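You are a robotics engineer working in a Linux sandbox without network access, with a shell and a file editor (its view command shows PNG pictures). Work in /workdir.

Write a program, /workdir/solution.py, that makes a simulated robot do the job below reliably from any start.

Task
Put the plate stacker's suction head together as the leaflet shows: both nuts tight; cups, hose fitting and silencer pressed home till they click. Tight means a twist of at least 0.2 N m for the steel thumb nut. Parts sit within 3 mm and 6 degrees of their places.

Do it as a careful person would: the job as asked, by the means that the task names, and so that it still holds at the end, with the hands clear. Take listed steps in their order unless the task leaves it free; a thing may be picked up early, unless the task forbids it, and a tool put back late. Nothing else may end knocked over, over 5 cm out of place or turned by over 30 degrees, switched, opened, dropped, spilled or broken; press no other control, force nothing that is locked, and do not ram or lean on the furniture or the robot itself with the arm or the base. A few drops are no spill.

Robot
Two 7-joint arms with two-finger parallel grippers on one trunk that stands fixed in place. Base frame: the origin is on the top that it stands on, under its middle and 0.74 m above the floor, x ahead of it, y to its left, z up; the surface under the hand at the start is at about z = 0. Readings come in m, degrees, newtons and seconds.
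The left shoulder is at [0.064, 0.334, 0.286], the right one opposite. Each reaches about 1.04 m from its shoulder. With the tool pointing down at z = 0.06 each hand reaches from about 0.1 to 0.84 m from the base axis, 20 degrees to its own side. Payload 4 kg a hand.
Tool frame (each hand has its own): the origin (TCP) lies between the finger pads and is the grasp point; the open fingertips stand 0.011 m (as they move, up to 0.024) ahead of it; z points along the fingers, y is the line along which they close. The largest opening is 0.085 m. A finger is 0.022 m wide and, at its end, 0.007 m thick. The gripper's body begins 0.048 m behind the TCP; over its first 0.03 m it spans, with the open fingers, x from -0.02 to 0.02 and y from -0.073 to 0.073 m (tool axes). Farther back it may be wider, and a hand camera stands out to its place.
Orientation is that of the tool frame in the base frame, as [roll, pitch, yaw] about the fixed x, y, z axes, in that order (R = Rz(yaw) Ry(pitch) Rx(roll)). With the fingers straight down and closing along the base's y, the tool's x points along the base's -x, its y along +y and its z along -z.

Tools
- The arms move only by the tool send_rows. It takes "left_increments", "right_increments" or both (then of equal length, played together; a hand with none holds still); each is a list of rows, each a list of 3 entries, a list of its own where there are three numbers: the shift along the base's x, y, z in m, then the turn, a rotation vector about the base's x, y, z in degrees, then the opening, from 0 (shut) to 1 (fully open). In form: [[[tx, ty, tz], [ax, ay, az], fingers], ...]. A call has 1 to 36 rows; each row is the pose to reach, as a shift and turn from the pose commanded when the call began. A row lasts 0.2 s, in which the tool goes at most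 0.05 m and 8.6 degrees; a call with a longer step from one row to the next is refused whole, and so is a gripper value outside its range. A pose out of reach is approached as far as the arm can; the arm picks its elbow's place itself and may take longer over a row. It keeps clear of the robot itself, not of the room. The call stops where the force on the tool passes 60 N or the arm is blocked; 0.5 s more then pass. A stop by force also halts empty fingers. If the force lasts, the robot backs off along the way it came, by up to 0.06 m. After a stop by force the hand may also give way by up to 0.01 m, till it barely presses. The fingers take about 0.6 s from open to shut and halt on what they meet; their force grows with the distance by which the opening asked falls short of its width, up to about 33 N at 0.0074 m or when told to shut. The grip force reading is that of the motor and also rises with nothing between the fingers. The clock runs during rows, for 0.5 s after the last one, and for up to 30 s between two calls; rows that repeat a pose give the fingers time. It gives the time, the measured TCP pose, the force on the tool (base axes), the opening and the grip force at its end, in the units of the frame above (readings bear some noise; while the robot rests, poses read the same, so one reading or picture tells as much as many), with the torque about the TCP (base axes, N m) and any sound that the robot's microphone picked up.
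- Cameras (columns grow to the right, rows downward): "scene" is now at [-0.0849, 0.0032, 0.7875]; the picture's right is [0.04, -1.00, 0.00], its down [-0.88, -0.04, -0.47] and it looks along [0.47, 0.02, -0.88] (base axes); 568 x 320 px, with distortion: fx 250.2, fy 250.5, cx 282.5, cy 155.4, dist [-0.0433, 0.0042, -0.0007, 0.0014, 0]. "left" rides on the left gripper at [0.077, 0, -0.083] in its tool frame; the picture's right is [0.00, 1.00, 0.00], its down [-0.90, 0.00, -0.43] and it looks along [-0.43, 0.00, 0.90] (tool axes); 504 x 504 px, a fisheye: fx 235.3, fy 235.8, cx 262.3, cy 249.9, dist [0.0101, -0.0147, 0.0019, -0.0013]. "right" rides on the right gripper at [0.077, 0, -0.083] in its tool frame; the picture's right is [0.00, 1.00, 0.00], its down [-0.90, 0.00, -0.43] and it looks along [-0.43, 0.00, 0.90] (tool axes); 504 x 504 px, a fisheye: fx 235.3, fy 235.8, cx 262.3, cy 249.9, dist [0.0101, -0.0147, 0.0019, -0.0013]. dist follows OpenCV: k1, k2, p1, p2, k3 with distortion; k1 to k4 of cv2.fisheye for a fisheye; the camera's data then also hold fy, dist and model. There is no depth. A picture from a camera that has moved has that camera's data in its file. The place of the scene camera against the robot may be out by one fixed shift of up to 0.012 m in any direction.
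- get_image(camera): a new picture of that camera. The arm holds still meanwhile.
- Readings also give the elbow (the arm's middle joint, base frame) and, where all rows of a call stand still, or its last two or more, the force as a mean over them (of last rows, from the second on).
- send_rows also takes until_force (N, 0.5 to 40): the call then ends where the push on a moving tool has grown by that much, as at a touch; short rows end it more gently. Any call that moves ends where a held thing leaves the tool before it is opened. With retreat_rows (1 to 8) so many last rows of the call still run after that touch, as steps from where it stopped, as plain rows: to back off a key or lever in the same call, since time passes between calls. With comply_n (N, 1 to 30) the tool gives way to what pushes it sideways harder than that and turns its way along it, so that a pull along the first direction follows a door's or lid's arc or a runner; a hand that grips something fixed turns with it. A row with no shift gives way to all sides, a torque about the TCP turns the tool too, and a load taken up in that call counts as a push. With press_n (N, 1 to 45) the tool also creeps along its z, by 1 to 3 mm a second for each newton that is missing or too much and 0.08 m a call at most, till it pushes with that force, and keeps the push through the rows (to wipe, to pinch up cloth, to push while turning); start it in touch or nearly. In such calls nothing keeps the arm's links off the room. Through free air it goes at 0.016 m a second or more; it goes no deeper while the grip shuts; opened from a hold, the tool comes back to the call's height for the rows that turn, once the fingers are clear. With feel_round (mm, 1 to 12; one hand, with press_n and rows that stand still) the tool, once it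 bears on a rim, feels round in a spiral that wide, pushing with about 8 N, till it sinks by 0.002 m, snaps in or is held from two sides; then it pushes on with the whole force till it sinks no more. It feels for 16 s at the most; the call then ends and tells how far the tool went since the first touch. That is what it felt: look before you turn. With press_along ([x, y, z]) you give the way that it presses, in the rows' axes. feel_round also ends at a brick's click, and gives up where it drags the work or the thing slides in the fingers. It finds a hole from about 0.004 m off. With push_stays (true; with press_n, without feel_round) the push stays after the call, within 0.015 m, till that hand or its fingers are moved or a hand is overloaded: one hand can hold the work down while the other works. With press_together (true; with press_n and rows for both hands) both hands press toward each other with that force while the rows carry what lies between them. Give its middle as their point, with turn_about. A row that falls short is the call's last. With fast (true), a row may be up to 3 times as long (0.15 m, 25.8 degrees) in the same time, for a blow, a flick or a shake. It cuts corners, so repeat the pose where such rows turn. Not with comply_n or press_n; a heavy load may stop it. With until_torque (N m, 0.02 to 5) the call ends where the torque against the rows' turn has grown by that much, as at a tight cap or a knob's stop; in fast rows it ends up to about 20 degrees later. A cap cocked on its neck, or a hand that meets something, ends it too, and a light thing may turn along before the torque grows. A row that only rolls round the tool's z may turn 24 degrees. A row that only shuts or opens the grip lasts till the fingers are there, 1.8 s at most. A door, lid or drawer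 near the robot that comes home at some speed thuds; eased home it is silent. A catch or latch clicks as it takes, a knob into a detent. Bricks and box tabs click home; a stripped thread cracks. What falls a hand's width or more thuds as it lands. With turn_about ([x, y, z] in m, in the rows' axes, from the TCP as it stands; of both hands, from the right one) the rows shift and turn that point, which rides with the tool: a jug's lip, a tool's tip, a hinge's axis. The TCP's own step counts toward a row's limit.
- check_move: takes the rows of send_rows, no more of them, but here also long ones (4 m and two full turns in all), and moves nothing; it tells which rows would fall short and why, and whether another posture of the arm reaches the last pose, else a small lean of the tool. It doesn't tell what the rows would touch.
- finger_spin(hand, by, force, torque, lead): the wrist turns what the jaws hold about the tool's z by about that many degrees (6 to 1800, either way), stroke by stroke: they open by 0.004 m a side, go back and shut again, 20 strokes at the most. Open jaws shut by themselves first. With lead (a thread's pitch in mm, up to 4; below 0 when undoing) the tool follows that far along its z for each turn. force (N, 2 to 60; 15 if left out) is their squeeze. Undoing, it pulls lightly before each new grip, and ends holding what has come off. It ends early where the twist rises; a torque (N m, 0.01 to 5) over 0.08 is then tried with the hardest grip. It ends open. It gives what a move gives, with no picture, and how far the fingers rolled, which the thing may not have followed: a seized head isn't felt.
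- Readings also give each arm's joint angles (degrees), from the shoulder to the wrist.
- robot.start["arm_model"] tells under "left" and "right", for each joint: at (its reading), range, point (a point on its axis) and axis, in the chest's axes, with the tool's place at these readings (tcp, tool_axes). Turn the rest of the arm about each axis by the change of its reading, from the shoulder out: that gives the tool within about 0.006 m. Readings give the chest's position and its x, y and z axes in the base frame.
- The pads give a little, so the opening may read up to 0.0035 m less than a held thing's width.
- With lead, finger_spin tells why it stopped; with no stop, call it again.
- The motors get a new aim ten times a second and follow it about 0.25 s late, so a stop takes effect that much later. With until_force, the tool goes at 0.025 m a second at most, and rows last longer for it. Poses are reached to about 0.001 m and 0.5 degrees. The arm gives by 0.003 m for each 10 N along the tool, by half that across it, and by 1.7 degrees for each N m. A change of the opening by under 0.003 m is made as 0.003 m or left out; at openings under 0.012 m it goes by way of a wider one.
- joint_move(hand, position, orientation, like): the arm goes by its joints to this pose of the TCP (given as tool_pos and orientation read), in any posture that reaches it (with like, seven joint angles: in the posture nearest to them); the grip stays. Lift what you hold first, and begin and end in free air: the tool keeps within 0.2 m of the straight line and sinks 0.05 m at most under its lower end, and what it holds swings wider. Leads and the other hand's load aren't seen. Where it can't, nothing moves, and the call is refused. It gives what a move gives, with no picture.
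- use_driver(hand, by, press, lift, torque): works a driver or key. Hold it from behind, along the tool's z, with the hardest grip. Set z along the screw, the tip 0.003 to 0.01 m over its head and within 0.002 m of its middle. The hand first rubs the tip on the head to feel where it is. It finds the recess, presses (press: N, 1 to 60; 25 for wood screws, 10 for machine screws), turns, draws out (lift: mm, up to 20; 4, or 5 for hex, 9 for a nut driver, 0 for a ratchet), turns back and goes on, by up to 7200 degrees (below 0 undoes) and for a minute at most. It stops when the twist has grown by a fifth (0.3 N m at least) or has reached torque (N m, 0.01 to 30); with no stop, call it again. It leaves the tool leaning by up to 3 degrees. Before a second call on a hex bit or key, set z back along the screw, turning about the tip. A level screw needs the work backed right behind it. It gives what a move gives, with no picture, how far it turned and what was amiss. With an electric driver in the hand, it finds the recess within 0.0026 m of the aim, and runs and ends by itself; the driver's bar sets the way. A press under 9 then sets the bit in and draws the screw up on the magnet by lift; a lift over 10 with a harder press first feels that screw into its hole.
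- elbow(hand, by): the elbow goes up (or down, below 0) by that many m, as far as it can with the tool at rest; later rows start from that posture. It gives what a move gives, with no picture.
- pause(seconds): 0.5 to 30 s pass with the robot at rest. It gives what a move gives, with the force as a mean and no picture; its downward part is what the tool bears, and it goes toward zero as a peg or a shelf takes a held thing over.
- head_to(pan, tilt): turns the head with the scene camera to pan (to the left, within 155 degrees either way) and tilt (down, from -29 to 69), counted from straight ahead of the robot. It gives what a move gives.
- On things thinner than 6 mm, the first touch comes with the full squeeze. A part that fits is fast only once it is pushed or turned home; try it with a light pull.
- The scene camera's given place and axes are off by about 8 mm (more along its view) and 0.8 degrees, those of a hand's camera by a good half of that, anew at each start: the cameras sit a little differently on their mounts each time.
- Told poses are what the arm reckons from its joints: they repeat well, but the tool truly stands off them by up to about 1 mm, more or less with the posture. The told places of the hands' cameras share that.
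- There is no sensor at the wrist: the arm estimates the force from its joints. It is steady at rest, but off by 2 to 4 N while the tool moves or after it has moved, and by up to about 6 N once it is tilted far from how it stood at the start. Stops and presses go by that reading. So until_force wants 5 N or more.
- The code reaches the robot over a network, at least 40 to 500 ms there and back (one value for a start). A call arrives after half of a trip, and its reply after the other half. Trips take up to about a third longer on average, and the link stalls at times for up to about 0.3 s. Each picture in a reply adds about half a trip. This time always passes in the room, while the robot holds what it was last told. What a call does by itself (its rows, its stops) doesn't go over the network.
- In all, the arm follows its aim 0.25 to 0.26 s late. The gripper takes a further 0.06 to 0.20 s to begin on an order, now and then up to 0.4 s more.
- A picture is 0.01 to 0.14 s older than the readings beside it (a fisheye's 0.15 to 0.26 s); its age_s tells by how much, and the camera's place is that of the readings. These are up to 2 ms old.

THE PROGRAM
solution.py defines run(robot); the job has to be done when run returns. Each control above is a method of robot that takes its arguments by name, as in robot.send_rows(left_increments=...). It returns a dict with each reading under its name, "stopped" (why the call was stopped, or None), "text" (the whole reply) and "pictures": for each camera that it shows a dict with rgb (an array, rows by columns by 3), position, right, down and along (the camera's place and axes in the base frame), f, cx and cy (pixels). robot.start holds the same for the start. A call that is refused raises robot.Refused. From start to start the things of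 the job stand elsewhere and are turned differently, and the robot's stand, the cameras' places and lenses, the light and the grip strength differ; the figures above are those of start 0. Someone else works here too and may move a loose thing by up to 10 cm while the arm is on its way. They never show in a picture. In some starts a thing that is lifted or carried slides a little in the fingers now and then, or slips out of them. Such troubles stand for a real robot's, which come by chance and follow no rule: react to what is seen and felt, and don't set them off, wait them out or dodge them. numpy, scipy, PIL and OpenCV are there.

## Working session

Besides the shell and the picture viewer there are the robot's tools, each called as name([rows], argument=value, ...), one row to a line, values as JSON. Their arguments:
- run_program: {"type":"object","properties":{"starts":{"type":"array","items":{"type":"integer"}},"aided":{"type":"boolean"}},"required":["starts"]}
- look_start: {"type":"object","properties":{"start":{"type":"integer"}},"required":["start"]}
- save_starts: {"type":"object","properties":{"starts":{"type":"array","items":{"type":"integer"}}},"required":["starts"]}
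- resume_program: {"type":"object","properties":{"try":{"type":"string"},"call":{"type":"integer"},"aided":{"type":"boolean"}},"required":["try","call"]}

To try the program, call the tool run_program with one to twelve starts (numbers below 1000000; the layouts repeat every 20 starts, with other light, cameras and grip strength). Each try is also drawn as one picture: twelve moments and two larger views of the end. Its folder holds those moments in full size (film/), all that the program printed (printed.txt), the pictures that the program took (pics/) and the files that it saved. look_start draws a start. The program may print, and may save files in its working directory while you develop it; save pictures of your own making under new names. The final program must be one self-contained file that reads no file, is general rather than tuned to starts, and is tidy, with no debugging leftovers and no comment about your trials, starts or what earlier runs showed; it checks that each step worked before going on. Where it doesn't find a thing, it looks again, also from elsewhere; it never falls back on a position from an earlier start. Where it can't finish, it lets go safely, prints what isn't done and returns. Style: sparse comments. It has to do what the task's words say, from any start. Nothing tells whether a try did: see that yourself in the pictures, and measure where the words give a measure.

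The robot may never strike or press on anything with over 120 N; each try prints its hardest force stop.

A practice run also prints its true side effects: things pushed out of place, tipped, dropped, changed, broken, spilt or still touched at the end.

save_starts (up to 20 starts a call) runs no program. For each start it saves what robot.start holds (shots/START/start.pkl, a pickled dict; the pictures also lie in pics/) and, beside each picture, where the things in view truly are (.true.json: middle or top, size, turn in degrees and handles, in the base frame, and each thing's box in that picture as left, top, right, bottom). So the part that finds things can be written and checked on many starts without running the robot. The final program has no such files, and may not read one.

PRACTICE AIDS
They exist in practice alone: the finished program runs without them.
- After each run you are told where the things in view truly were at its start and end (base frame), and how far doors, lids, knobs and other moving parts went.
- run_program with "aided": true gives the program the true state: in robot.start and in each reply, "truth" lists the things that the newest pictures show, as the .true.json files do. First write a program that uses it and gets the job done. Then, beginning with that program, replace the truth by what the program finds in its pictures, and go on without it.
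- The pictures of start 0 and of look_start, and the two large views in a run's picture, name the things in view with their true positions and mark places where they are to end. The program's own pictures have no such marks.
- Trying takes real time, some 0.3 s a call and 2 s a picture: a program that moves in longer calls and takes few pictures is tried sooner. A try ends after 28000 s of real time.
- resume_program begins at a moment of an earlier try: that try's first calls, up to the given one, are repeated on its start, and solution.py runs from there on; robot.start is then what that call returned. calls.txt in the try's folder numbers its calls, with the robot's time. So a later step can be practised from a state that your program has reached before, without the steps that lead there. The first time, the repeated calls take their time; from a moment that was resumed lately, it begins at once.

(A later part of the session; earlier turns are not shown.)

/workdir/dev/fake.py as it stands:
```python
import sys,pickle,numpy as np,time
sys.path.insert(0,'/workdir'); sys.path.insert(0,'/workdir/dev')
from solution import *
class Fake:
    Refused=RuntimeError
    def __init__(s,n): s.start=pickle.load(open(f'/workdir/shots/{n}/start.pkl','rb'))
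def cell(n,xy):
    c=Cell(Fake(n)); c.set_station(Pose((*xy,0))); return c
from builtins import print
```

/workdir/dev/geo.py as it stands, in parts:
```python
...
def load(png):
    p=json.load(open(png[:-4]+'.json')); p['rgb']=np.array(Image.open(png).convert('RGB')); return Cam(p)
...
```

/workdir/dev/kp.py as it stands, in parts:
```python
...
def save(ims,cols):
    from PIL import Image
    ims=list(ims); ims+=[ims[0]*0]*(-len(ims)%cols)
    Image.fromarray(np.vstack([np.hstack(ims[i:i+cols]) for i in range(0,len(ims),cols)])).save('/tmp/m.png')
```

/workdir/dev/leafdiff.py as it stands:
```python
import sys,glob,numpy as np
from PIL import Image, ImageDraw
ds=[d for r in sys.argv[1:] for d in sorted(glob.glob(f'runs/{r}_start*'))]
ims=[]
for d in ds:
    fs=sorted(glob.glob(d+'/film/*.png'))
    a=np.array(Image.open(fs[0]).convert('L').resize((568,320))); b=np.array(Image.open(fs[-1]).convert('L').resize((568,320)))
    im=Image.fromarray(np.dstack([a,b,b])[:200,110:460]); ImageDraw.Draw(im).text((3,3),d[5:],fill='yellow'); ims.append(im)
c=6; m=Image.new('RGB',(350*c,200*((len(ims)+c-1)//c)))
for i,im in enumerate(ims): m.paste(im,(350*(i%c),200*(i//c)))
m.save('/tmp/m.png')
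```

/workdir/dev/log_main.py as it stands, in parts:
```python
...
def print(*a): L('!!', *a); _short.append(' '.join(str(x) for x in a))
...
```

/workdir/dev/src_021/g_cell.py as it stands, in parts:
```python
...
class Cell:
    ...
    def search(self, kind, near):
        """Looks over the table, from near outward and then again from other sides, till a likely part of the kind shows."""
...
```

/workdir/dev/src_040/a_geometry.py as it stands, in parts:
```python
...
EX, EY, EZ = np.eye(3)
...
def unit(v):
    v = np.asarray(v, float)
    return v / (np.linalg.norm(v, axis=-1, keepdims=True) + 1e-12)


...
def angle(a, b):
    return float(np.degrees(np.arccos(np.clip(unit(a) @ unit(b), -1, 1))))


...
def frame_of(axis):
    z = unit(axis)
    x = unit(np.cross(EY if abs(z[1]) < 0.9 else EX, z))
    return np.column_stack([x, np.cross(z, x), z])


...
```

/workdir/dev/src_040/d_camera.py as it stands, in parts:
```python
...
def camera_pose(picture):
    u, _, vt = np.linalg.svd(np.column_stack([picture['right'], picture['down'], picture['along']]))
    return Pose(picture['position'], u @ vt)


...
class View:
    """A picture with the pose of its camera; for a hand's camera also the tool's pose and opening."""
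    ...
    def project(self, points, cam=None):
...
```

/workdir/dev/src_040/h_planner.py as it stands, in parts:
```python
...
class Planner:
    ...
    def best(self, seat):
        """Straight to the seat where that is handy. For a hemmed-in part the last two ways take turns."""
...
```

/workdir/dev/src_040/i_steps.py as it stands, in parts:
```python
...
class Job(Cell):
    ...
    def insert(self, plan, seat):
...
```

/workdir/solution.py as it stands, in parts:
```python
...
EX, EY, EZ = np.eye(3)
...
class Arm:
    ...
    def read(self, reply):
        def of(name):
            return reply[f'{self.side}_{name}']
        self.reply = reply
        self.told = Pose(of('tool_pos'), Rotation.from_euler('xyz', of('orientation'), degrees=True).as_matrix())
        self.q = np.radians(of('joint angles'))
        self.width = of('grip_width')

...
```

run_program(starts=[1010,1011,1012,1013,1014,1015,1016,1017,1019,1027,1038,1058])

```text
start 1010: the program ran to its end; ended at 1916 s after 679 calls; force stops 0; side effects: none; picture: runs/040_start1010/film.png
truly, at the start (base frame, m): guide bush middle [0.038, 0.249, 0.016], turned -35.0 degrees; plunger stem middle [0.244, 0.253, 0.039], turned -90.0 degrees; guide bush middle [0.35, -0.007, 0.016], turned -96.0 degrees; plunger stem middle [0.244, 0.211, 0.039], turned -90.0 degrees; guide bush middle [0.433, 0.01, 0.016], turned -39.0 degrees; plunger stem middle [0.244, 0.169, 0.039], turned -90.0 degrees; guide bush middle [0.347, -0.059, 0.016], turned 100.0 degrees; plunger stem middle [0.244, 0.127, 0.039], turned -90.0 degrees; dust filter middle [0.435, -0.233, 0.019], turned -154.0 degrees; keeper plate middle [0.34, 0.17, 0.015], turned -90.0 degrees; suction cup middle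 [0.198, -0.307, 0.031], turned -90.0 degrees; suction cup middle [0.198, -0.349, 0.031], turned -90.0 degrees; suction cup middle [0.198, -0.391, 0.031], turned -90.0 degrees; suction cup middle [0.198, -0.433, 0.031], turned -90.0 degrees; steel thumb nut middle [0.103, -0.247, 0.008], turned -8.0 degrees; steel thumb nut middle [0.367, -0.12, 0.008], turned -133.0 degrees
truly, at the end (base frame, m): plunger stem middle [0.223, -0.126, 0.068], turned -165.0 degrees; guide bush middle [0.257, -0.126, 0.045], turned -125.0 degrees; plunger stem middle [0.257, -0.126, 0.068], turned -150.0 degrees; guide bush middle [0.257, -0.054, 0.045], turned 55.0 degrees; plunger stem middle [0.258, -0.055, 0.068], turned -120.0 degrees; keeper plate middle [0.24, -0.09, 0.069], turned -90.0 degrees; suction cup middle [0.258, -0.055, 0.102], turned -30.0 degrees; suction cup middle [0.257, -0.126, 0.102], turned -50.0 degrees; suction cup middle [0.223, -0.054, 0.102], turned -120.0 degrees; suction cup middle [0.223, -0.126, 0.102], turned -134.0 degrees; steel thumb nut middle [0.24, -0.168, 0.08], turned -50.0 degrees; steel thumb nut middle [0.24, -0.012, 0.08], turned -153.0 degrees; hose fitting middle [0.24, 0.029, 0.058], turned 67.0 degrees; silencer middle [0.24, -0.209, 0.062], turned -44.0 degrees; small positive plate middle [0.255, 0.878, 0.058], turned 90.0 degrees; small positive plate middle [0.255, 0.914, 0.058], turned -90.0 degrees
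dust filter: it slipped out of the fingers
keeper plate: it slipped out of the fingers
keeper plate: it slipped out of the fingers
thumb nut: it slipped out of the fingers
The suction head is assembled.

start 1011: the program ran to its end; ended at 1421 s after 475 calls; force stops 0; side effects: none; picture: runs/040_start1011/film.png
truly, at the start (base frame, m): guide bush middle [0.058, 0.255, 0.016], turned 179.0 degrees; plunger stem middle [0.244, 0.353, 0.039], turned -90.0 degrees; guide bush middle [0.309, 0.05, 0.009], turned -88.0 degrees; plunger stem middle [0.244, 0.311, 0.039], turned -90.0 degrees; guide bush middle [0.143, 0.12, 0.016], turned -44.0 degrees; plunger stem middle [0.244, 0.269, 0.039], turned -90.0 degrees; guide bush middle [0.42, 0.114, 0.016], turned -135.0 degrees; plunger stem middle [0.244, 0.227, 0.039], turned -90.0 degrees; dust filter middle [0.049, -0.245, 0.019], turned -127.0 degrees; keeper plate middle [0.34, 0.27, 0.015], turned -90.0 degrees; suction cup middle [0.198, -0.207, 0.031], turned -90.0 degrees; suction cup middle [0.198, -0.249, 0.031], turned -90.0 degrees; suction cup middle [0.198, -0.291, 0.031], turned -90.0 degrees; suction cup middle [0.198, -0.333, 0.031], turned -90.0 degrees; steel thumb nut middle [0.392, -0.012, 0.008], turned 166.0 degrees; steel thumb nut middle [0.403, -0.338, 0.008], turned -130.0 degrees
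truly, at the end (base frame, m): keeper plate middle [0.24, 0.01, 0.069], turned -91.0 degrees; suction cup middle [0.257, 0.046, 0.102], turned -105.0 degrees; suction cup middle [0.257, -0.027, 0.102], turned -105.0 degrees; suction cup middle [0.223, 0.046, 0.102], turned -135.0 degrees; suction cup middle [0.223, -0.027, 0.102], turned -135.0 degrees; steel thumb nut middle [0.24, 0.088, 0.08], turned 139.0 degrees; steel thumb nut middle [0.24, -0.068, 0.08], turned -160.0 degrees; hose fitting middle [0.24, 0.129, 0.058], turned 52.0 degrees; silencer middle [0.24, -0.109, 0.062], turned -37.0 degrees
The suction head is assembled.

start 1012: the program ran to its end; ended at 1426 s after 590 calls; force stops 0; side effects: none; picture: runs/040_start1012/film.png
truly, at the start (base frame, m): guide bush middle [0.167, 0.268, 0.016], turned -122.0 degrees; plunger stem middle [0.294, 0.303, 0.039], turned -90.0 degrees; guide bush middle [0.159, 0.165, 0.016], turned -128.0 degrees; plunger stem middle [0.294, 0.261, 0.039], turned -90.0 degrees; guide bush middle [0.448, 0.4, 0.016], turned 133.0 degrees; plunger stem middle [0.294, 0.219, 0.039], turned -90.0 degrees; guide bush middle [0.402, -0.002, 0.016], turned -92.0 degrees; plunger stem middle [0.294, 0.177, 0.039], turned -90.0 degrees; dust filter middle [0.195, -0.093, 0.019], turned -38.0 degrees; keeper plate middle [0.39, 0.22, 0.015], turned -90.0 degrees; suction cup middle [0.248, -0.257, 0.031], turned -90.0 degrees; suction cup middle [0.248, -0.299, 0.031], turned -90.0 degrees; suction cup middle [0.248, -0.341, 0.031], turned -90.0 degrees; suction cup middle [0.248, -0.383, 0.031], turned -90.0 degrees; steel thumb nut middle [0.383, -0.137, 0.008], turned 171.0 degrees;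 steel thumb nut middle [0.457, -0.222, 0.008], turned -39.0 degrees
truly, at the end (base frame, m): keeper plate middle [0.291, -0.039, 0.069], turned -90.0 degrees; suction cup middle [0.308, -0.004, 0.102], turned -105.0 degrees; suction cup middle [0.308, -0.076, 0.102], turned -105.0 degrees; suction cup middle [0.273, -0.004, 0.102], turned -45.0 degrees; suction cup middle [0.274, -0.076, 0.102], turned -165.0 degrees; steel thumb nut middle [0.29, 0.038, 0.08], turned 143.0 degrees; steel thumb nut middle [0.29, -0.118, 0.08], turned -51.0 degrees; hose fitting middle [0.29, 0.079, 0.058], turned 141.0 degrees; silencer middle [0.29, -0.159, 0.062], turned -60.0 degrees
guide bush: it is not where it was seen
The suction head is assembled.

start 1013: the program ran to its end; ended at 1700 s after 625 calls; force stops 0; side effects: none; picture: runs/040_start1013/film.png
truly, at the start (base frame, m): guide bush middle [0.486, 0.179, 0.016], turned -75.0 degrees; plunger stem middle [0.294, 0.303, 0.039], turned -90.0 degrees; guide bush middle [0.411, -0.094, 0.016], turned -79.0 degrees; plunger stem middle [0.294, 0.261, 0.039], turned -90.0 degrees; guide bush middle [0.321, 0.376, 0.016], turned 103.0 degrees; plunger stem middle [0.294, 0.219, 0.039], turned -90.0 degrees; guide bush middle [0.133, 0.258, 0.016], turned -148.0 degrees; plunger stem middle [0.294, 0.177, 0.039], turned -90.0 degrees; dust filter middle [0.333, -0.5, 0.019], turned 23.0 degrees; keeper plate middle [0.39, 0.22, 0.015], turned -90.0 degrees; suction cup middle [0.248, -0.257, 0.031], turned -90.0 degrees; suction cup middle [0.248, -0.299, 0.031], turned -90.0 degrees; suction cup middle [0.248, -0.341, 0.031], turned -90.0 degrees; suction cup middle [0.248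, -0.383, 0.031], turned -90.0 degrees; steel thumb nut middle [0.195, -0.167, 0.008], turned -33.0 degrees; steel thumb nut middle [0.384, -0.221, 0.008], turned -112.0 degrees
truly, at the end (base frame, m): keeper plate middle [0.29, -0.04, 0.069], turned -90.0 degrees; suction cup middle [0.307, -0.005, 0.102], turned -30.0 degrees; suction cup middle [0.308, -0.077, 0.102], turned -45.0 degrees; suction cup middle [0.273, -0.004, 0.102], turned -135.0 degrees; suction cup middle [0.273, -0.076, 0.102], turned -90.0 degrees; steel thumb nut middle [0.29, 0.038, 0.08], turned -16.0 degrees; steel thumb nut middle [0.29, -0.118, 0.08], turned -125.0 degrees; hose fitting middle [0.29, 0.079, 0.058], turned 52.0 degrees; silencer middle [0.29, -0.159, 0.062], turned -60.0 degrees
dust filter: it slipped out of the fingers
keeper plate: it slipped out of the fingers
keeper plate: it slipped out of the fingers
silencer: it slipped out of the fingers
The suction head is assembled.

start 1014: the program ran to its end; ended at 1940 s after 637 calls; force stops 0; side effects: none; picture: runs/040_start1014/film.png
truly, at the start (base frame, m): guide bush middle [0.124, -0.096, 0.016], turned 55.0 degrees; plunger stem middle [0.294, 0.203, 0.039], turned -90.0 degrees; guide bush middle [0.185, -0.085, 0.016], turned 101.0 degrees; plunger stem middle [0.294, 0.161, 0.039], turned -90.0 degrees; guide bush middle [0.208, 0.319, 0.016], turned 106.0 degrees; plunger stem middle [0.294, 0.119, 0.039], turned -90.0 degrees; guide bush middle [0.446, 0.224, 0.016], turned -96.0 degrees; plunger stem middle [0.294, 0.077, 0.039], turned -90.0 degrees; dust filter middle [0.204, -0.416, 0.019], turned 51.0 degrees; keeper plate middle [0.39, 0.12, 0.015], turned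 -90.0 degrees; suction cup middle [0.248, -0.357, 0.031], turned -90.0 degrees; suction cup middle [0.248, -0.399, 0.031], turned -90.0 degrees; suction cup middle [0.248, -0.441, 0.031], turned -90.0 degrees; suction cup middle [0.248, -0.483, 0.031], turned -90.0 degrees; steel thumb nut middle [0.06, -0.469, 0.008], turned -89.0 degrees; steel thumb nut middle [0.417, -0.265, 0.008], turned 173.0 degrees
truly, at the end (base frame, m): guide bush middle [0.273, -0.176, 0.045], turned 98.0 degrees; keeper plate middle [0.29, -0.14, 0.069], turned -90.0 degrees; suction cup middle [0.307, -0.105, 0.102], turned -120.0 degrees; suction cup middle [0.307, -0.176, 0.102], turned -60.0 degrees; suction cup middle [0.273, -0.105, 0.102], turned 166.0 degrees; suction cup middle [0.273, -0.175, 0.102], turned 45.0 degrees; steel thumb nut middle [0.29, -0.218, 0.08], turned -59.0 degrees; steel thumb nut middle [0.29, -0.062, 0.08], turned -141.0 degrees; hose fitting middle [0.29, -0.021, 0.058], turned 67.0 degrees; silencer middle [0.29, -0.259, 0.062], turned -30.0 degrees
guide bush: the fingers did not close on it
suction cup: it slipped out of the fingers
The suction head is assembled.

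start 1015: the program ran to its end; ended at 1833 s after 561 calls; force stops 0; side effects: none; picture: runs/040_start1015/film.png
truly, at the start (base frame, m): guide bush middle [0.296, 0.362, 0.016], turned -100.0 degrees; plunger stem middle [0.244, 0.253, 0.039], turned -90.0 degrees; guide bush middle [0.436, 0.161, 0.016], turned 174.0 degrees; plunger stem middle [0.244, 0.211, 0.039], turned -90.0 degrees; guide bush middle [0.319, -0.018, 0.016], turned -127.0 degrees; plunger stem middle [0.244, 0.169, 0.039], turned -90.0 degrees; guide bush middle [0.357, -0.146, 0.016], turned -21.0 degrees; plunger stem middle [0.244, 0.127, 0.039], turned -90.0 degrees; dust filter middle [0.377, -0.236, 0.019], turned -179.0 degrees; keeper plate middle [0.34, 0.17, 0.015], turned -90.0 degrees; suction cup middle [0.198, -0.307, 0.031], turned -90.0 degrees; suction cup middle [0.198, -0.349, 0.031], turned -90.0 degrees; suction cup middle [0.198, -0.391, 0.031], turned -90.0 degrees; suction cup middle [0.198, -0.433, 0.031], turned -90.0 degrees; steel thumb nut middle [0.078, -0.249, 0.008], turned 123.0 degrees; steel thumb nut middle [0.388, -0.393, 0.008], turned 174.0 degrees
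truly, at the end (base frame, m): plunger stem middle [0.223, -0.055, 0.068], turned -120.0 degrees; guide bush middle [0.257, -0.054, 0.045], turned -142.0 degrees; plunger stem middle [0.258, -0.054, 0.068], turned -135.0 degrees; dust filter middle [0.24, -0.09, 0.047], turned -179.0 degrees; keeper plate middle [0.239, -0.091, 0.069], turned -90.0 degrees; suction cup middle [0.258, -0.054, 0.102], turned -120.0 degrees; suction cup middle [0.257, -0.127, 0.102], turned -120.0 degrees; suction cup middle [0.223, -0.127, 0.102], turned -75.0 degrees; suction cup middle [0.223, -0.055, 0.102], turned -89.0 degrees; steel thumb nut middle [0.24, -0.012, 0.08], turned -21.0 degrees; steel thumb nut middle [0.24, -0.168, 0.08], turned 145.0 degrees; hose fitting middle [0.24, 0.029, 0.058], turned 68.0 degrees; silencer middle [0.24, -0.209, 0.062], turned -120.0 degrees; red bus bar middle [0.16, 0.93, 0.008], turned -90.0 degrees
guide bush: it slipped out of the fingers
The suction head is assembled.

start 1016: the program ran to its end; ended at 1684 s after 599 calls; force stops 0; side effects: none; picture: runs/040_start1016/film.png
truly, at the start (base frame, m): guide bush middle [0.344, 0.343, 0.016], turned 1.0 degrees; plunger stem middle [0.294, 0.303, 0.039], turned -90.0 degrees; guide bush middle [0.098, 0.243, 0.016], turned 53.0 degrees; plunger stem middle [0.294, 0.261, 0.039], turned -90.0 degrees; guide bush middle [0.332, 0.21, 0.016], turned -4.0 degrees; plunger stem middle [0.294, 0.219, 0.039], turned -90.0 degrees; guide bush middle [0.123, -0.093, 0.016], turned -31.0 degrees; plunger stem middle [0.294, 0.177, 0.039], turned -90.0 degrees; dust filter middle [0.326, -0.336, 0.019], turned -74.0 degrees; keeper plate middle [0.39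, 0.22, 0.015], turned -90.0 degrees; suction cup middle [0.248, -0.257, 0.031], turned -90.0 degrees; suction cup middle [0.248, -0.299, 0.031], turned -90.0 degrees; suction cup middle [0.248, -0.341, 0.031], turned -90.0 degrees; suction cup middle [0.248, -0.383, 0.031], turned -90.0 degrees; steel thumb nut middle [0.458, -0.211, 0.008], turned 164.0 degrees; steel thumb nut middle [0.198, -0.248, 0.008], turned -40.0 degrees
truly, at the end (base frame, m): keeper plate middle [0.29, -0.04, 0.069], turned -90.0 degrees; suction cup middle [0.308, -0.004, 0.102], turned -105.0 degrees; suction cup middle [0.307, -0.076, 0.102], turned -105.0 degrees; suction cup middle [0.274, -0.004, 0.102], turned 0.0 degrees; suction cup middle [0.273, -0.076, 0.102], turned 165.0 degrees; steel thumb nut middle [0.29, -0.118, 0.08], turned 88.0 degrees; steel thumb nut middle [0.29, 0.038, 0.08], turned -6.0 degrees; hose fitting middle [0.29, 0.079, 0.058], turned 52.0 degrees; silencer middle [0.29, -0.159, 0.062], turned -60.0 degrees
guide bush: it slipped out of the fingers
The suction head is assembled.

start 1017: the program ran to its end; ended at 1320 s after 493 calls; force stops 0; side effects: none; picture: runs/040_start1017/film.png
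truly, at the start (base frame, m): guide bush middle [0.176, 0.196, 0.016], turned -30.0 degrees; plunger stem middle [0.244, 0.453, 0.039], turned -90.0 degrees; guide bush middle [0.291, 0.082, 0.024], turned 105.0 degrees; plunger stem middle [0.244, 0.411, 0.039], turned -90.0 degrees; guide bush middle [0.131, -0.015, 0.016], turned 37.0 degrees; plunger stem middle [0.244, 0.369, 0.039], turned -90.0 degrees; guide bush middle [0.394, 0.106, 0.016], turned 131.0 degrees; plunger stem middle [0.244, 0.327, 0.039], turned -90.0 degrees; dust filter middle [0.33, 0.133, 0.019], turned -23.0 degrees; keeper plate middle [0.34, 0.37, 0.015], turned -90.0 degrees; suction cup middle [0.198, -0.107, 0.031], turned -90.0 degrees; suction cup middle [0.198, -0.149, 0.031], turned -90.0 degrees; suction cup middle [0.198, -0.191, 0.031], turned -90.0 degrees; suction cup middle [0.198, -0.233, 0.031], turned -90.0 degrees; steel thumb nut middle [0.42, 0.048, 0.008], turned -81.0 degrees; steel thumb nut middle [0.393, -0.292, 0.008], turned 105.0 degrees
truly, at the end (base frame, m): guide bush middle [0.257, 0.074, 0.045], turned -83.0 degrees; plunger stem middle [0.257, 0.073, 0.068], turned -60.0 degrees; plunger stem middle [0.257, 0.146, 0.068], turned -63.0 degrees; keeper plate middle [0.24, 0.111, 0.069], turned -91.0 degrees; suction cup middle [0.257, 0.146, 0.102], turned -90.0 degrees; suction cup middle [0.257, 0.073, 0.102], turned -45.0 degrees; suction cup middle [0.223, 0.146, 0.102], turned -136.0 degrees; suction cup middle [0.223, 0.074, 0.102], turned -30.0 degrees; steel thumb nut middle [0.24, 0.188, 0.08], turned -77.0 degrees; steel thumb nut middle [0.24, 0.032, 0.08], turned -7.0 degrees; hose fitting middle [0.24, 0.229, 0.058], turned -23.0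 degrees; silencer middle [0.24, -0.009, 0.062], turned -74.0 degrees
keeper plate: it slipped out of the fingers
The suction head is assembled.

start 1019: the program ran to its end; ended at 1525 s after 586 calls; force stops 0; side effects: none; picture: runs/040_start1019/film.png
truly, at the start (base frame, m): guide bush middle [0.306, -0.093, 0.024], turned 84.0 degrees; plunger stem middle [0.294, 0.103, 0.039], turned -90.0 degrees; guide bush middle [0.102, -0.158, 0.016], turned 100.0 degrees; plunger stem middle [0.294, 0.061, 0.039], turned -90.0 degrees; guide bush middle [0.104, 0.093, 0.016], turned -83.0 degrees; plunger stem middle [0.294, 0.019, 0.039], turned -90.0 degrees; guide bush middle [0.176, -0.089, 0.016], turned 0.0 degrees; plunger stem middle [0.294, -0.023, 0.039], turned -90.0 degrees; dust filter middle [0.194, -0.704, 0.019], turned 109.0 degrees; keeper plate middle [0.39, 0.02, 0.015], turned -90.0 degrees; suction cup middle [0.248, -0.457, 0.031], turned -90.0 degrees; suction cup middle [0.248, -0.499, 0.031], turned -90.0 degrees; suction cup middle [0.248, -0.541, 0.031], turned -90.0 degrees; suction cup middle [0.248, -0.583, 0.031], turned -90.0 degrees; steel thumb nut middle [0.19, -0.37, 0.008], turned 20.0 degrees; steel thumb nut middle [0.177, -0.61, 0.008], turned 153.0 degrees
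truly, at the end (base frame, m): plunger stem middle [0.273, -0.204, 0.068], turned -75.0 degrees; guide bush middle [0.273, -0.276, 0.045], turned 7.0 degrees; keeper plate middle [0.289, -0.241, 0.069], turned -90.0 degrees; suction cup middle [0.307, -0.276, 0.102], turned 15.0 degrees; suction cup middle [0.307, -0.204, 0.102], turned 45.0 degrees; suction cup middle [0.273, -0.204, 0.102], turned -30.0 degrees; suction cup middle [0.273, -0.275, 0.102], turned -75.0 degrees; steel thumb nut middle [0.29, -0.162, 0.08], turned -35.0 degrees; steel thumb nut middle [0.29, -0.318, 0.08], turned 146.0 degrees; hose fitting middle [0.29, -0.121, 0.058], turned -67.0 degrees; silencer middle [0.29, -0.359, 0.062], turned -51.0 degrees; small positive plate middle [0.305, 0.728, 0.058], turned 90.0 degrees; red bus bar middle [0.21, 0.78, 0.008], turned -90.0 degrees
guide bush: it slipped out of the fingers
hose fitting: it slipped out of the fingers
The suction head is assembled.

start 1027: the program ran to its end; ended at 1837 s after 644 calls; force stops 0; side effects: none; picture: runs/040_start1027/film.png
truly, at the start (base frame, m): guide bush middle [0.12, -0.14, 0.009], turned 109.0 degrees; plunger stem middle [0.194, 0.103, 0.039], turned -90.0 degrees; guide bush middle [-0.005, -0.084, 0.016], turned 87.0 degrees; plunger stem middle [0.194, 0.061, 0.039], turned -90.0 degrees; guide bush middle [0.141, -0.219, 0.024], turned -82.0 degrees; plunger stem middle [0.194, 0.019, 0.039], turned -90.0 degrees; guide bush middle [0.054, -0.195, 0.016], turned -111.0 degrees; plunger stem middle [0.194, -0.023, 0.039], turned -90.0 degrees; dust filter middle [0.324, -0.168, 0.019], turned 149.0 degrees; keeper plate middle [0.29, 0.02, 0.015],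 turned -90.0 degrees; suction cup middle [0.166, -0.455, 0.031], turned -92.0 degrees; suction cup middle [0.148, -0.499, 0.031], turned -90.0 degrees; suction cup middle [0.148, -0.541, 0.031], turned -90.0 degrees; suction cup middle [0.162, -0.586, 0.031], turned -86.0 degrees; steel thumb nut middle [-0.009, -0.229, 0.008], turned 27.0 degrees; steel thumb nut middle [0.059, -0.588, 0.008], turned -114.0 degrees
truly, at the end (base frame, m): guide bush middle [0.207, -0.276, 0.045], turned 157.0 degrees; plunger stem middle [0.173, -0.277, 0.068], turned -60.0 degrees; guide bush middle [0.208, -0.204, 0.045], turned -55.0 degrees; plunger stem middle [0.207, -0.276, 0.068], turned -45.0 degrees; plunger stem middle [0.208, -0.204, 0.068], turned -60.0 degrees; keeper plate middle [0.19, -0.241, 0.069], turned -90.0 degrees; suction cup middle [0.208, -0.204, 0.102], turned 134.0 degrees; suction cup middle [0.207, -0.276, 0.102], turned 165.0 degrees; suction cup middle [0.174, -0.205, 0.102], turned 15.0 degrees; suction cup middle [0.173, -0.277, 0.102], turned -117.0 degrees; steel thumb nut middle [0.19, -0.162, 0.08], turned 108.0 degrees; steel thumb nut middle [0.19, -0.318, 0.08], turned -63.0 degrees; hose fitting middle [0.19, -0.121, 0.058], turned 82.0 degrees; silencer middle [0.19, -0.359, 0.062], turned -52.0 degrees
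dust filter: the fingers did not close on it
The suction head is assembled.

start 1038: the program ran to its end; ended at 1438 s after 522 calls; force stops 0; side effects: none; picture: runs/040_start1038/film.png
truly, at the start (base frame, m): guide bush middle [0.057, 0.579, 0.016], turned 154.0 degrees; plunger stem middle [0.244, 0.553, 0.039], turned -90.0 degrees; guide bush middle [0.515, 0.428, 0.016], turned -5.0 degrees; plunger stem middle [0.244, 0.511, 0.039], turned -90.0 degrees; guide bush middle [0.119, 0.219, 0.016], turned -118.0 degrees; plunger stem middle [0.244, 0.469, 0.039], turned -90.0 degrees; guide bush middle [0.114, 0.162, 0.016], turned -18.0 degrees; plunger stem middle [0.244, 0.427, 0.039], turned -90.0 degrees; dust filter middle [0.077, 0.048, 0.019], turned 0.0 degrees; keeper plate middle [0.34, 0.47, 0.015], turned -90.0 degrees; suction cup middle [0.198, -0.007, 0.031], turned -90.0 degrees; suction cup middle [0.198, -0.049, 0.031], turned -90.0 degrees; suction cup middle [0.198, -0.091, 0.031], turned -90.0 degrees; suction cup middle [0.222, -0.135, 0.031], turned -83.0 degrees; steel thumb nut middle [0.117, -0.166, 0.008], turned 21.0 degrees; steel thumb nut middle [0.305, -0.113, 0.008], turned -171.0 degrees
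truly, at the end (base frame, m): plunger stem middle [0.223, 0.175, 0.068], turned 180.0 degrees; guide bush middle [0.257, 0.246, 0.045], turned -176.0 degrees; plunger stem middle [0.257, 0.174, 0.068], turned -165.0 degrees; guide bush middle [0.257, 0.174, 0.045], turned -33.0 degrees; plunger stem middle [0.256, 0.246, 0.068], turned -165.0 degrees; keeper plate middle [0.24, 0.211, 0.069], turned -90.0 degrees; suction cup middle [0.256, 0.246, 0.102], turned -60.0 degrees; suction cup middle [0.257, 0.174, 0.102], turned -90.0 degrees; suction cup middle [0.223, 0.247, 0.102], turned -45.0 degrees; suction cup middle [0.223, 0.175, 0.102], turned -38.0 degrees; steel thumb nut middle [0.24, 0.132, 0.08], turned 85.0 degrees; steel thumb nut middle [0.24, 0.288, 0.08], turned 164.0 degrees; hose fitting middle [0.24, 0.329, 0.058], turned 67.0 degrees; silencer middle [0.24, 0.091, 0.062], turned -60.0 degrees
The suction head is assembled.

start 1058: the program ran to its end; ended at 1477 s after 560 calls; force stops 0; side effects: none; picture: runs/040_start1058/film.png
truly, at the start (base frame, m): guide bush middle [0.057, 0.579, 0.016], turned 154.0 degrees; plunger stem middle [0.244, 0.553, 0.039], turned -90.0 degrees; guide bush middle [0.515, 0.428, 0.016], turned -5.0 degrees; plunger stem middle [0.244, 0.511, 0.039], turned -90.0 degrees; guide bush middle [0.119, 0.219, 0.016], turned -118.0 degrees; plunger stem middle [0.244, 0.469, 0.039], turned -90.0 degrees; guide bush middle [0.114, 0.162, 0.016], turned -18.0 degrees; plunger stem middle [0.244, 0.427, 0.039], turned -90.0 degrees; dust filter middle [0.077, 0.048, 0.019], turned 0.0 degrees; keeper plate middle [0.34, 0.47, 0.015], turned -90.0 degrees; suction cup middle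 [0.198, -0.007, 0.031], turned -90.0 degrees; suction cup middle [0.198, -0.049, 0.031], turned -90.0 degrees; suction cup middle [0.198, -0.091, 0.031], turned -90.0 degrees; suction cup middle [0.222, -0.135, 0.031], turned -83.0 degrees; steel thumb nut middle [0.117, -0.166, 0.008], turned 21.0 degrees; steel thumb nut middle [0.305, -0.113, 0.008], turned -171.0 degrees
truly, at the end (base frame, m): plunger stem middle [0.223, 0.175, 0.068], turned -120.0 degrees; guide bush middle [0.257, 0.246, 0.045], turned -142.0 degrees; plunger stem middle [0.257, 0.174, 0.068], turned -150.0 degrees; guide bush middle [0.257, 0.174, 0.045], turned -53.0 degrees; plunger stem middle [0.258, 0.246, 0.068], turned -150.0 degrees; keeper plate middle [0.24, 0.211, 0.069], turned -90.0 degrees; suction cup middle [0.258, 0.246, 0.102], turned -60.0 degrees; suction cup middle [0.257, 0.174, 0.102], turned -75.0 degrees; suction cup middle [0.223, 0.247, 0.102], turned -135.0 degrees; suction cup middle [0.223, 0.175, 0.102], turned -127.0 degrees; steel thumb nut middle [0.24, 0.132, 0.08], turned 23.0 degrees; steel thumb nut middle [0.24, 0.288, 0.08], turned -109.0 degrees; hose fitting middle [0.24, 0.329, 0.058], turned 67.0 degrees; silencer middle [0.24, 0.091, 0.062], turned -56.0 degrees
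guide bush: the fingers did not close on it
The suction head is assembled.
```

```bash
cd /workdir; head -5 runs/040_start1010/calls.txt | cut -c1-250; grep -i "finger_spin" runs/040_start1010/calls.txt | cut -c1-260 | head -14; grep -ci "snap\|click" runs/040_start10*/calls.txt; grep -ci "thud" runs/040_start10*/calls.txt; python dev/leafdiff.py 040; cp /tmp/m.png /tmp/leaf.png
python - <<'EOF'
import sys,glob,json; sys.path.insert(0,'/workdir/dev')
from kp import *
from PIL import Image, ImageDraw
ST={1010:(.24,-.09),1011:(.24,.01),1012:(.29,-.04),1013:(.29,-.04),1014:(.29,-.14),1015:(.24,-.09),1016:(.29,-.04),1017:(.24,.11),1019:(.29,-.24),1027:(.19,-.24),1038:(.24,.21),1058:(.24,.21)}
ims=[]
for s,xy in ST.items():
    fs=sorted(glob.glob(f'runs/040_start{s}/pics/*_left.json')+glob.glob(f'runs/040_start{s}/pics/*_right.json'),key=lambda f:int(f.split('/')[-1].split('_')[0]))
    c=np.array([*xy,0.062]); best=None
    for f in fs[-8:]:
        p=json.load(open(f)); p['rgb']=np.array(Image.open(f[:-4]+'png').convert('RGB'))
        w=View(p,camera_pose(p)); d=c-w.cam.p
        if angle(d,w.cam.axis)>55: continue
        score=abs(unit(d)[2])+np.linalg.norm(d)*2
        if best is None or score<best[0]: best=(score,p,w)
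    _,p,w=best
    R=frame_of(c-w.cam.p); z=R[:,2]; x=unit(np.cross(z,EZ)); y=np.cross(z,x)
    u,v=np.meshgrid(np.linspace(-.13,.13,500),np.linspace(-.085,.085,327))
    uv=w.project(c+u[...,None]*x+v[...,None]*y).astype(np.float32)
    im=Image.fromarray(cv2.remap(p['rgb'],uv[...,0],uv[...,1],cv2.INTER_CUBIC)); ImageDraw.Draw(im).text((4,4),str(s),fill=(255,0,0)); ims.append(np.array(im))
save(ims,4)
EOF
```

```text
1 3.0 s joint_move
2 6.2 s joint_move
3 9.2 s joint_move
4 12.0 s joint_move
5 14.8 s joint_move
429 1045.4 s finger_spin
432 1106.7 s finger_spin
435 1167.0 s finger_spin
438 1181.2 s finger_spin
441 1195.4 s finger_spin
477 1317.8 s finger_spin
480 1379.0 s finger_spin
483 1440.0 s finger_spin
486 1475.6 s finger_spin
489 1522.4 s finger_spin
runs/040_start1010/calls.txt:0
runs/040_start1011/calls.txt:0
runs/040_start1012/calls.txt:0
runs/040_start1013/calls.txt:0
runs/040_start1014/calls.txt:0
runs/040_start1015/calls.txt:0
runs/040_start1016/calls.txt:0
runs/040_start1017/calls.txt:0
runs/040_start1019/calls.txt:0
runs/040_start1027/calls.txt:0
runs/040_start1038/calls.txt:0
runs/040_start1058/calls.txt:0
runs/040_start1010/calls.txt:0
runs/040_start1011/calls.txt:0
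runs/040_start1012/calls.txt:0
runs/040_start1013/calls.txt:0
runs/040_start1014/calls.txt:0
runs/040_start1015/calls.txt:0
runs/040_start1016/calls.txt:0
runs/040_start1017/calls.txt:0
runs/040_start1019/calls.txt:0
runs/040_start1027/calls.txt:0
runs/040_start1038/calls.txt:0
runs/040_start1058/calls.txt:0
```

View /tmp/m.png

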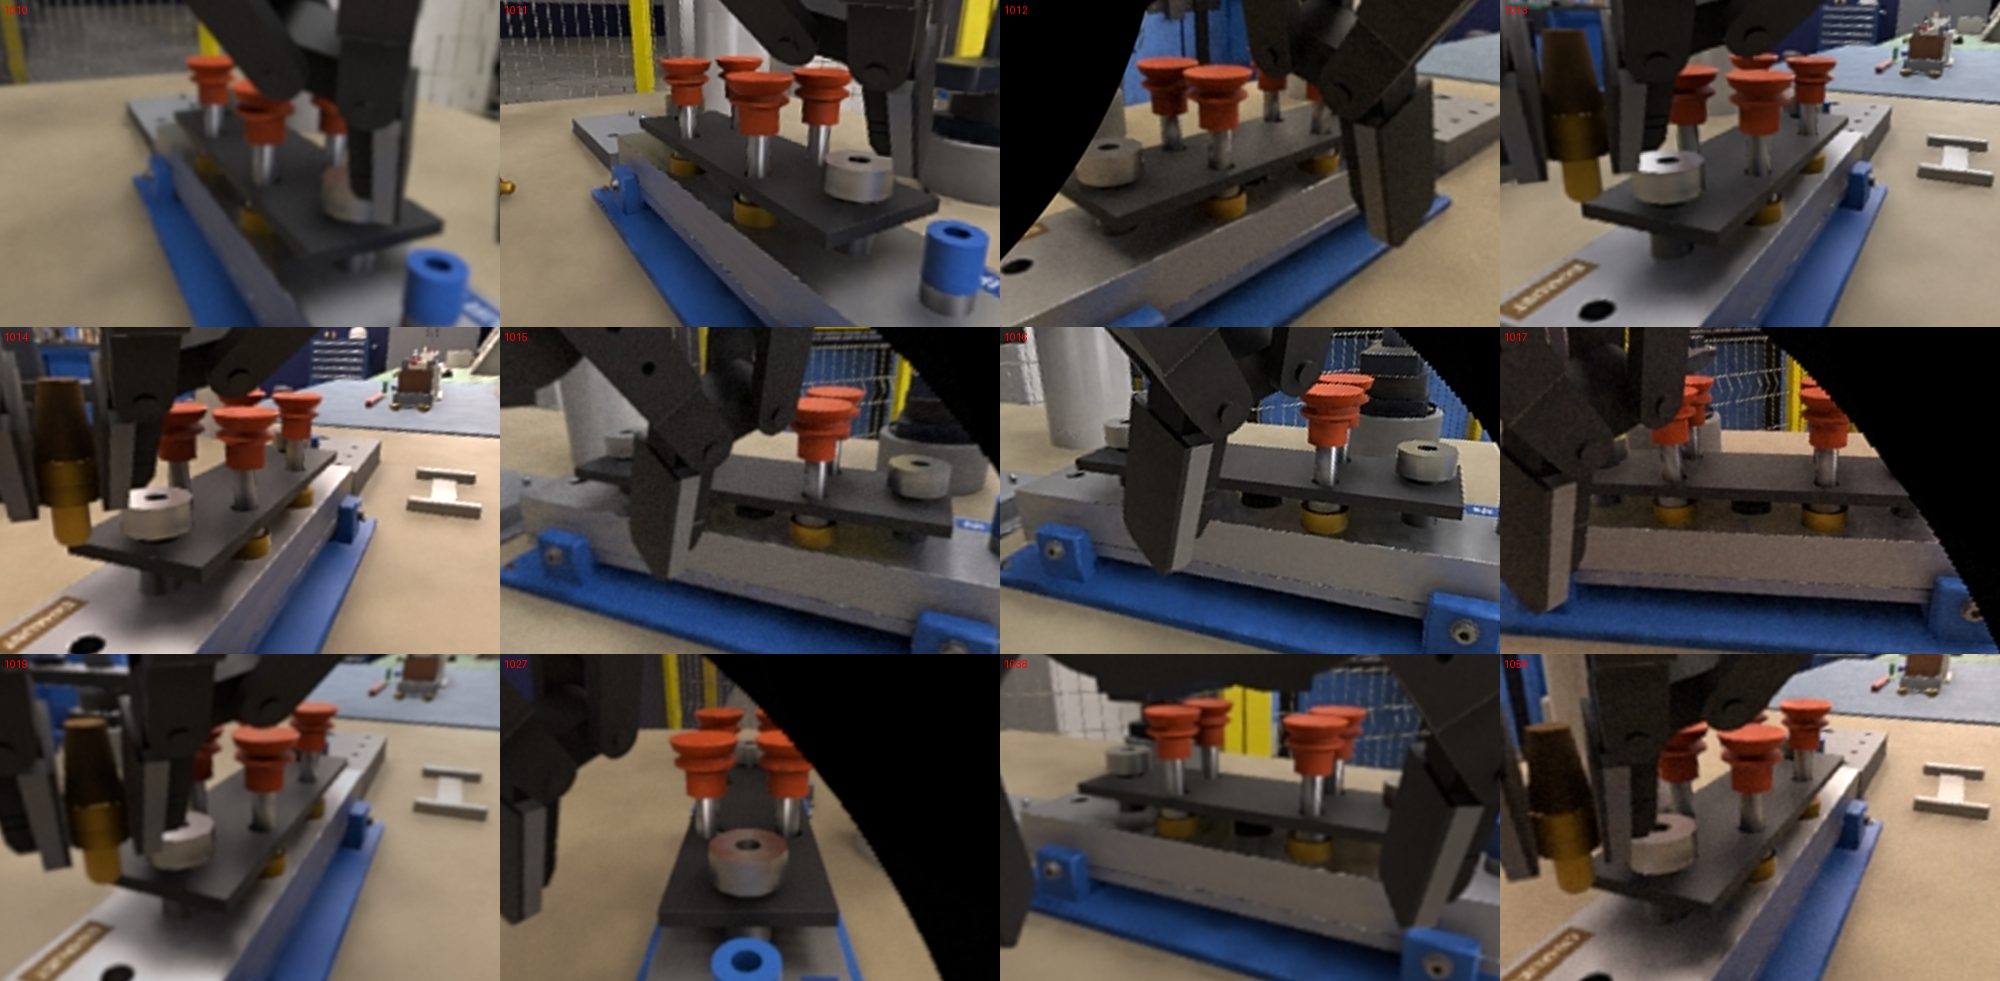

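View /tmp/leaf.png

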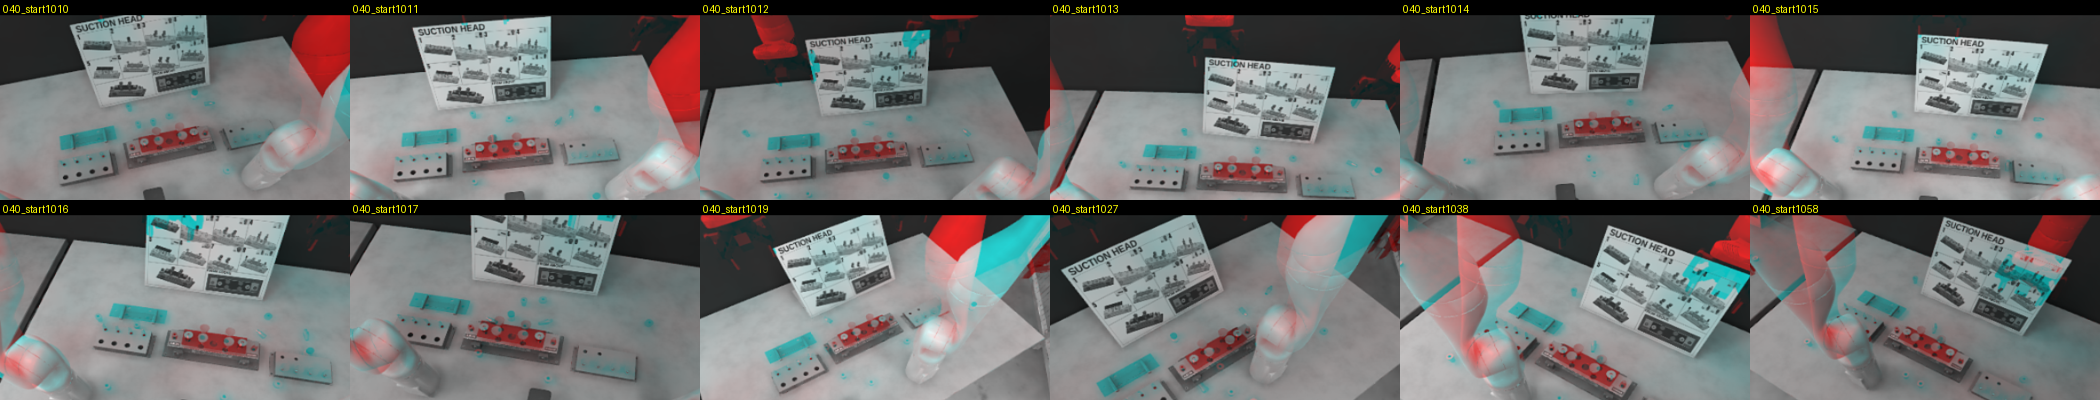

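```bash
cd /workdir && python - <<'EOF'
import sys,glob,json; sys.path.insert(0,'/workdir/dev')
from kp import *
from PIL import Image, ImageDraw
ST={1010:(.24,-.09),1011:(.24,.01),1012:(.29,-.04),1013:(.29,-.04),1014:(.29,-.14),1015:(.24,-.09),1016:(.29,-.04),1017:(.24,.11),1019:(.29,-.24),1027:(.19,-.24),1038:(.24,.21),1058:(.24,.21)}
ims=[]
for s,xy in ST.items():
    fs=sorted(glob.glob(f'runs/040_start{s}/pics/*_left.json')+glob.glob(f'runs/040_start{s}/pics/*_right.json'),key=lambda f:int(f.split('/')[-1].split('_')[0]))
    c=np.array([*xy,0.062]); best=None
    for f in fs:
        p=json.load(open(f))
        d=c-np.array(p['position'])
        if angle(d,p['along'])>45 or np.linalg.norm(d)>0.27 or unit(d)[2]>-0.6: continue
        p['rgb']=np.array(Image.open(f[:-4]+'png').convert('RGB'))
        w=View(p,camera_pose(p))
        z=unit(d); x=unit(EY-z*z[1]); y=np.cross(z,x)
        u,v=np.meshgrid(np.linspace(-.1,.1,500),np.linspace(-.06,.06,300))
        uv=w.project(c+u[...,None]*x+v[...,None]*y).astype(np.float32)
        im=cv2.remap(p['rgb'],uv[...,0],uv[...,1],cv2.INTER_CUBIC)
        hsv=cv2.cvtColor(im,cv2.COLOR_RGB2HSV)[70:230,100:400]
        brass=((hsv[...,0]>12)&(hsv[...,0]<28)&(hsv[...,1]>150)&(hsv[...,2]>70)).sum()
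        if brass>1500 and np.median(hsv[...,2])>85: best=(f,im)
    im=Image.fromarray(best[1]); ImageDraw.Draw(im).text((4,4),f"{s} {best[0].split('/')[-1]}",fill=(255,0,0)); ims.append(np.array(im))
save(ims,4)
EOF
cmp solution.py runs/040_start1010/solution.py && echo same; grep -n "open(\|pickle\|truth\|import os\|TODO\|debug" solution.py
python - <<'EOF'
import ast,re,collections
src=open('/workdir/solution.py').read(); t=ast.parse(src)
names=[n.name for n in ast.walk(t) if isinstance(n,(ast.FunctionDef,ast.ClassDef))]+[x.id for n in t.body if isinstance(n,ast.Assign) for g in n.targets for x in ast.walk(g) if isinstance(x,ast.Name)]
print('unused:',[n for n in set(names) if len(re.findall(r'\b'+n+r'\b',src))<2 and not n.startswith('__')])
for n in ast.walk(t):
    if isinstance(n,(ast.FunctionDef,ast.ClassDef,ast.Module)) and (d:=ast.get_docstring(n)) and re.search(r'trial|earlier|\brun \d|start \d|tried|showed',d): print(d)
EOF
```

```text
same
unused: []
A step did not work out; it may be tried again.
```

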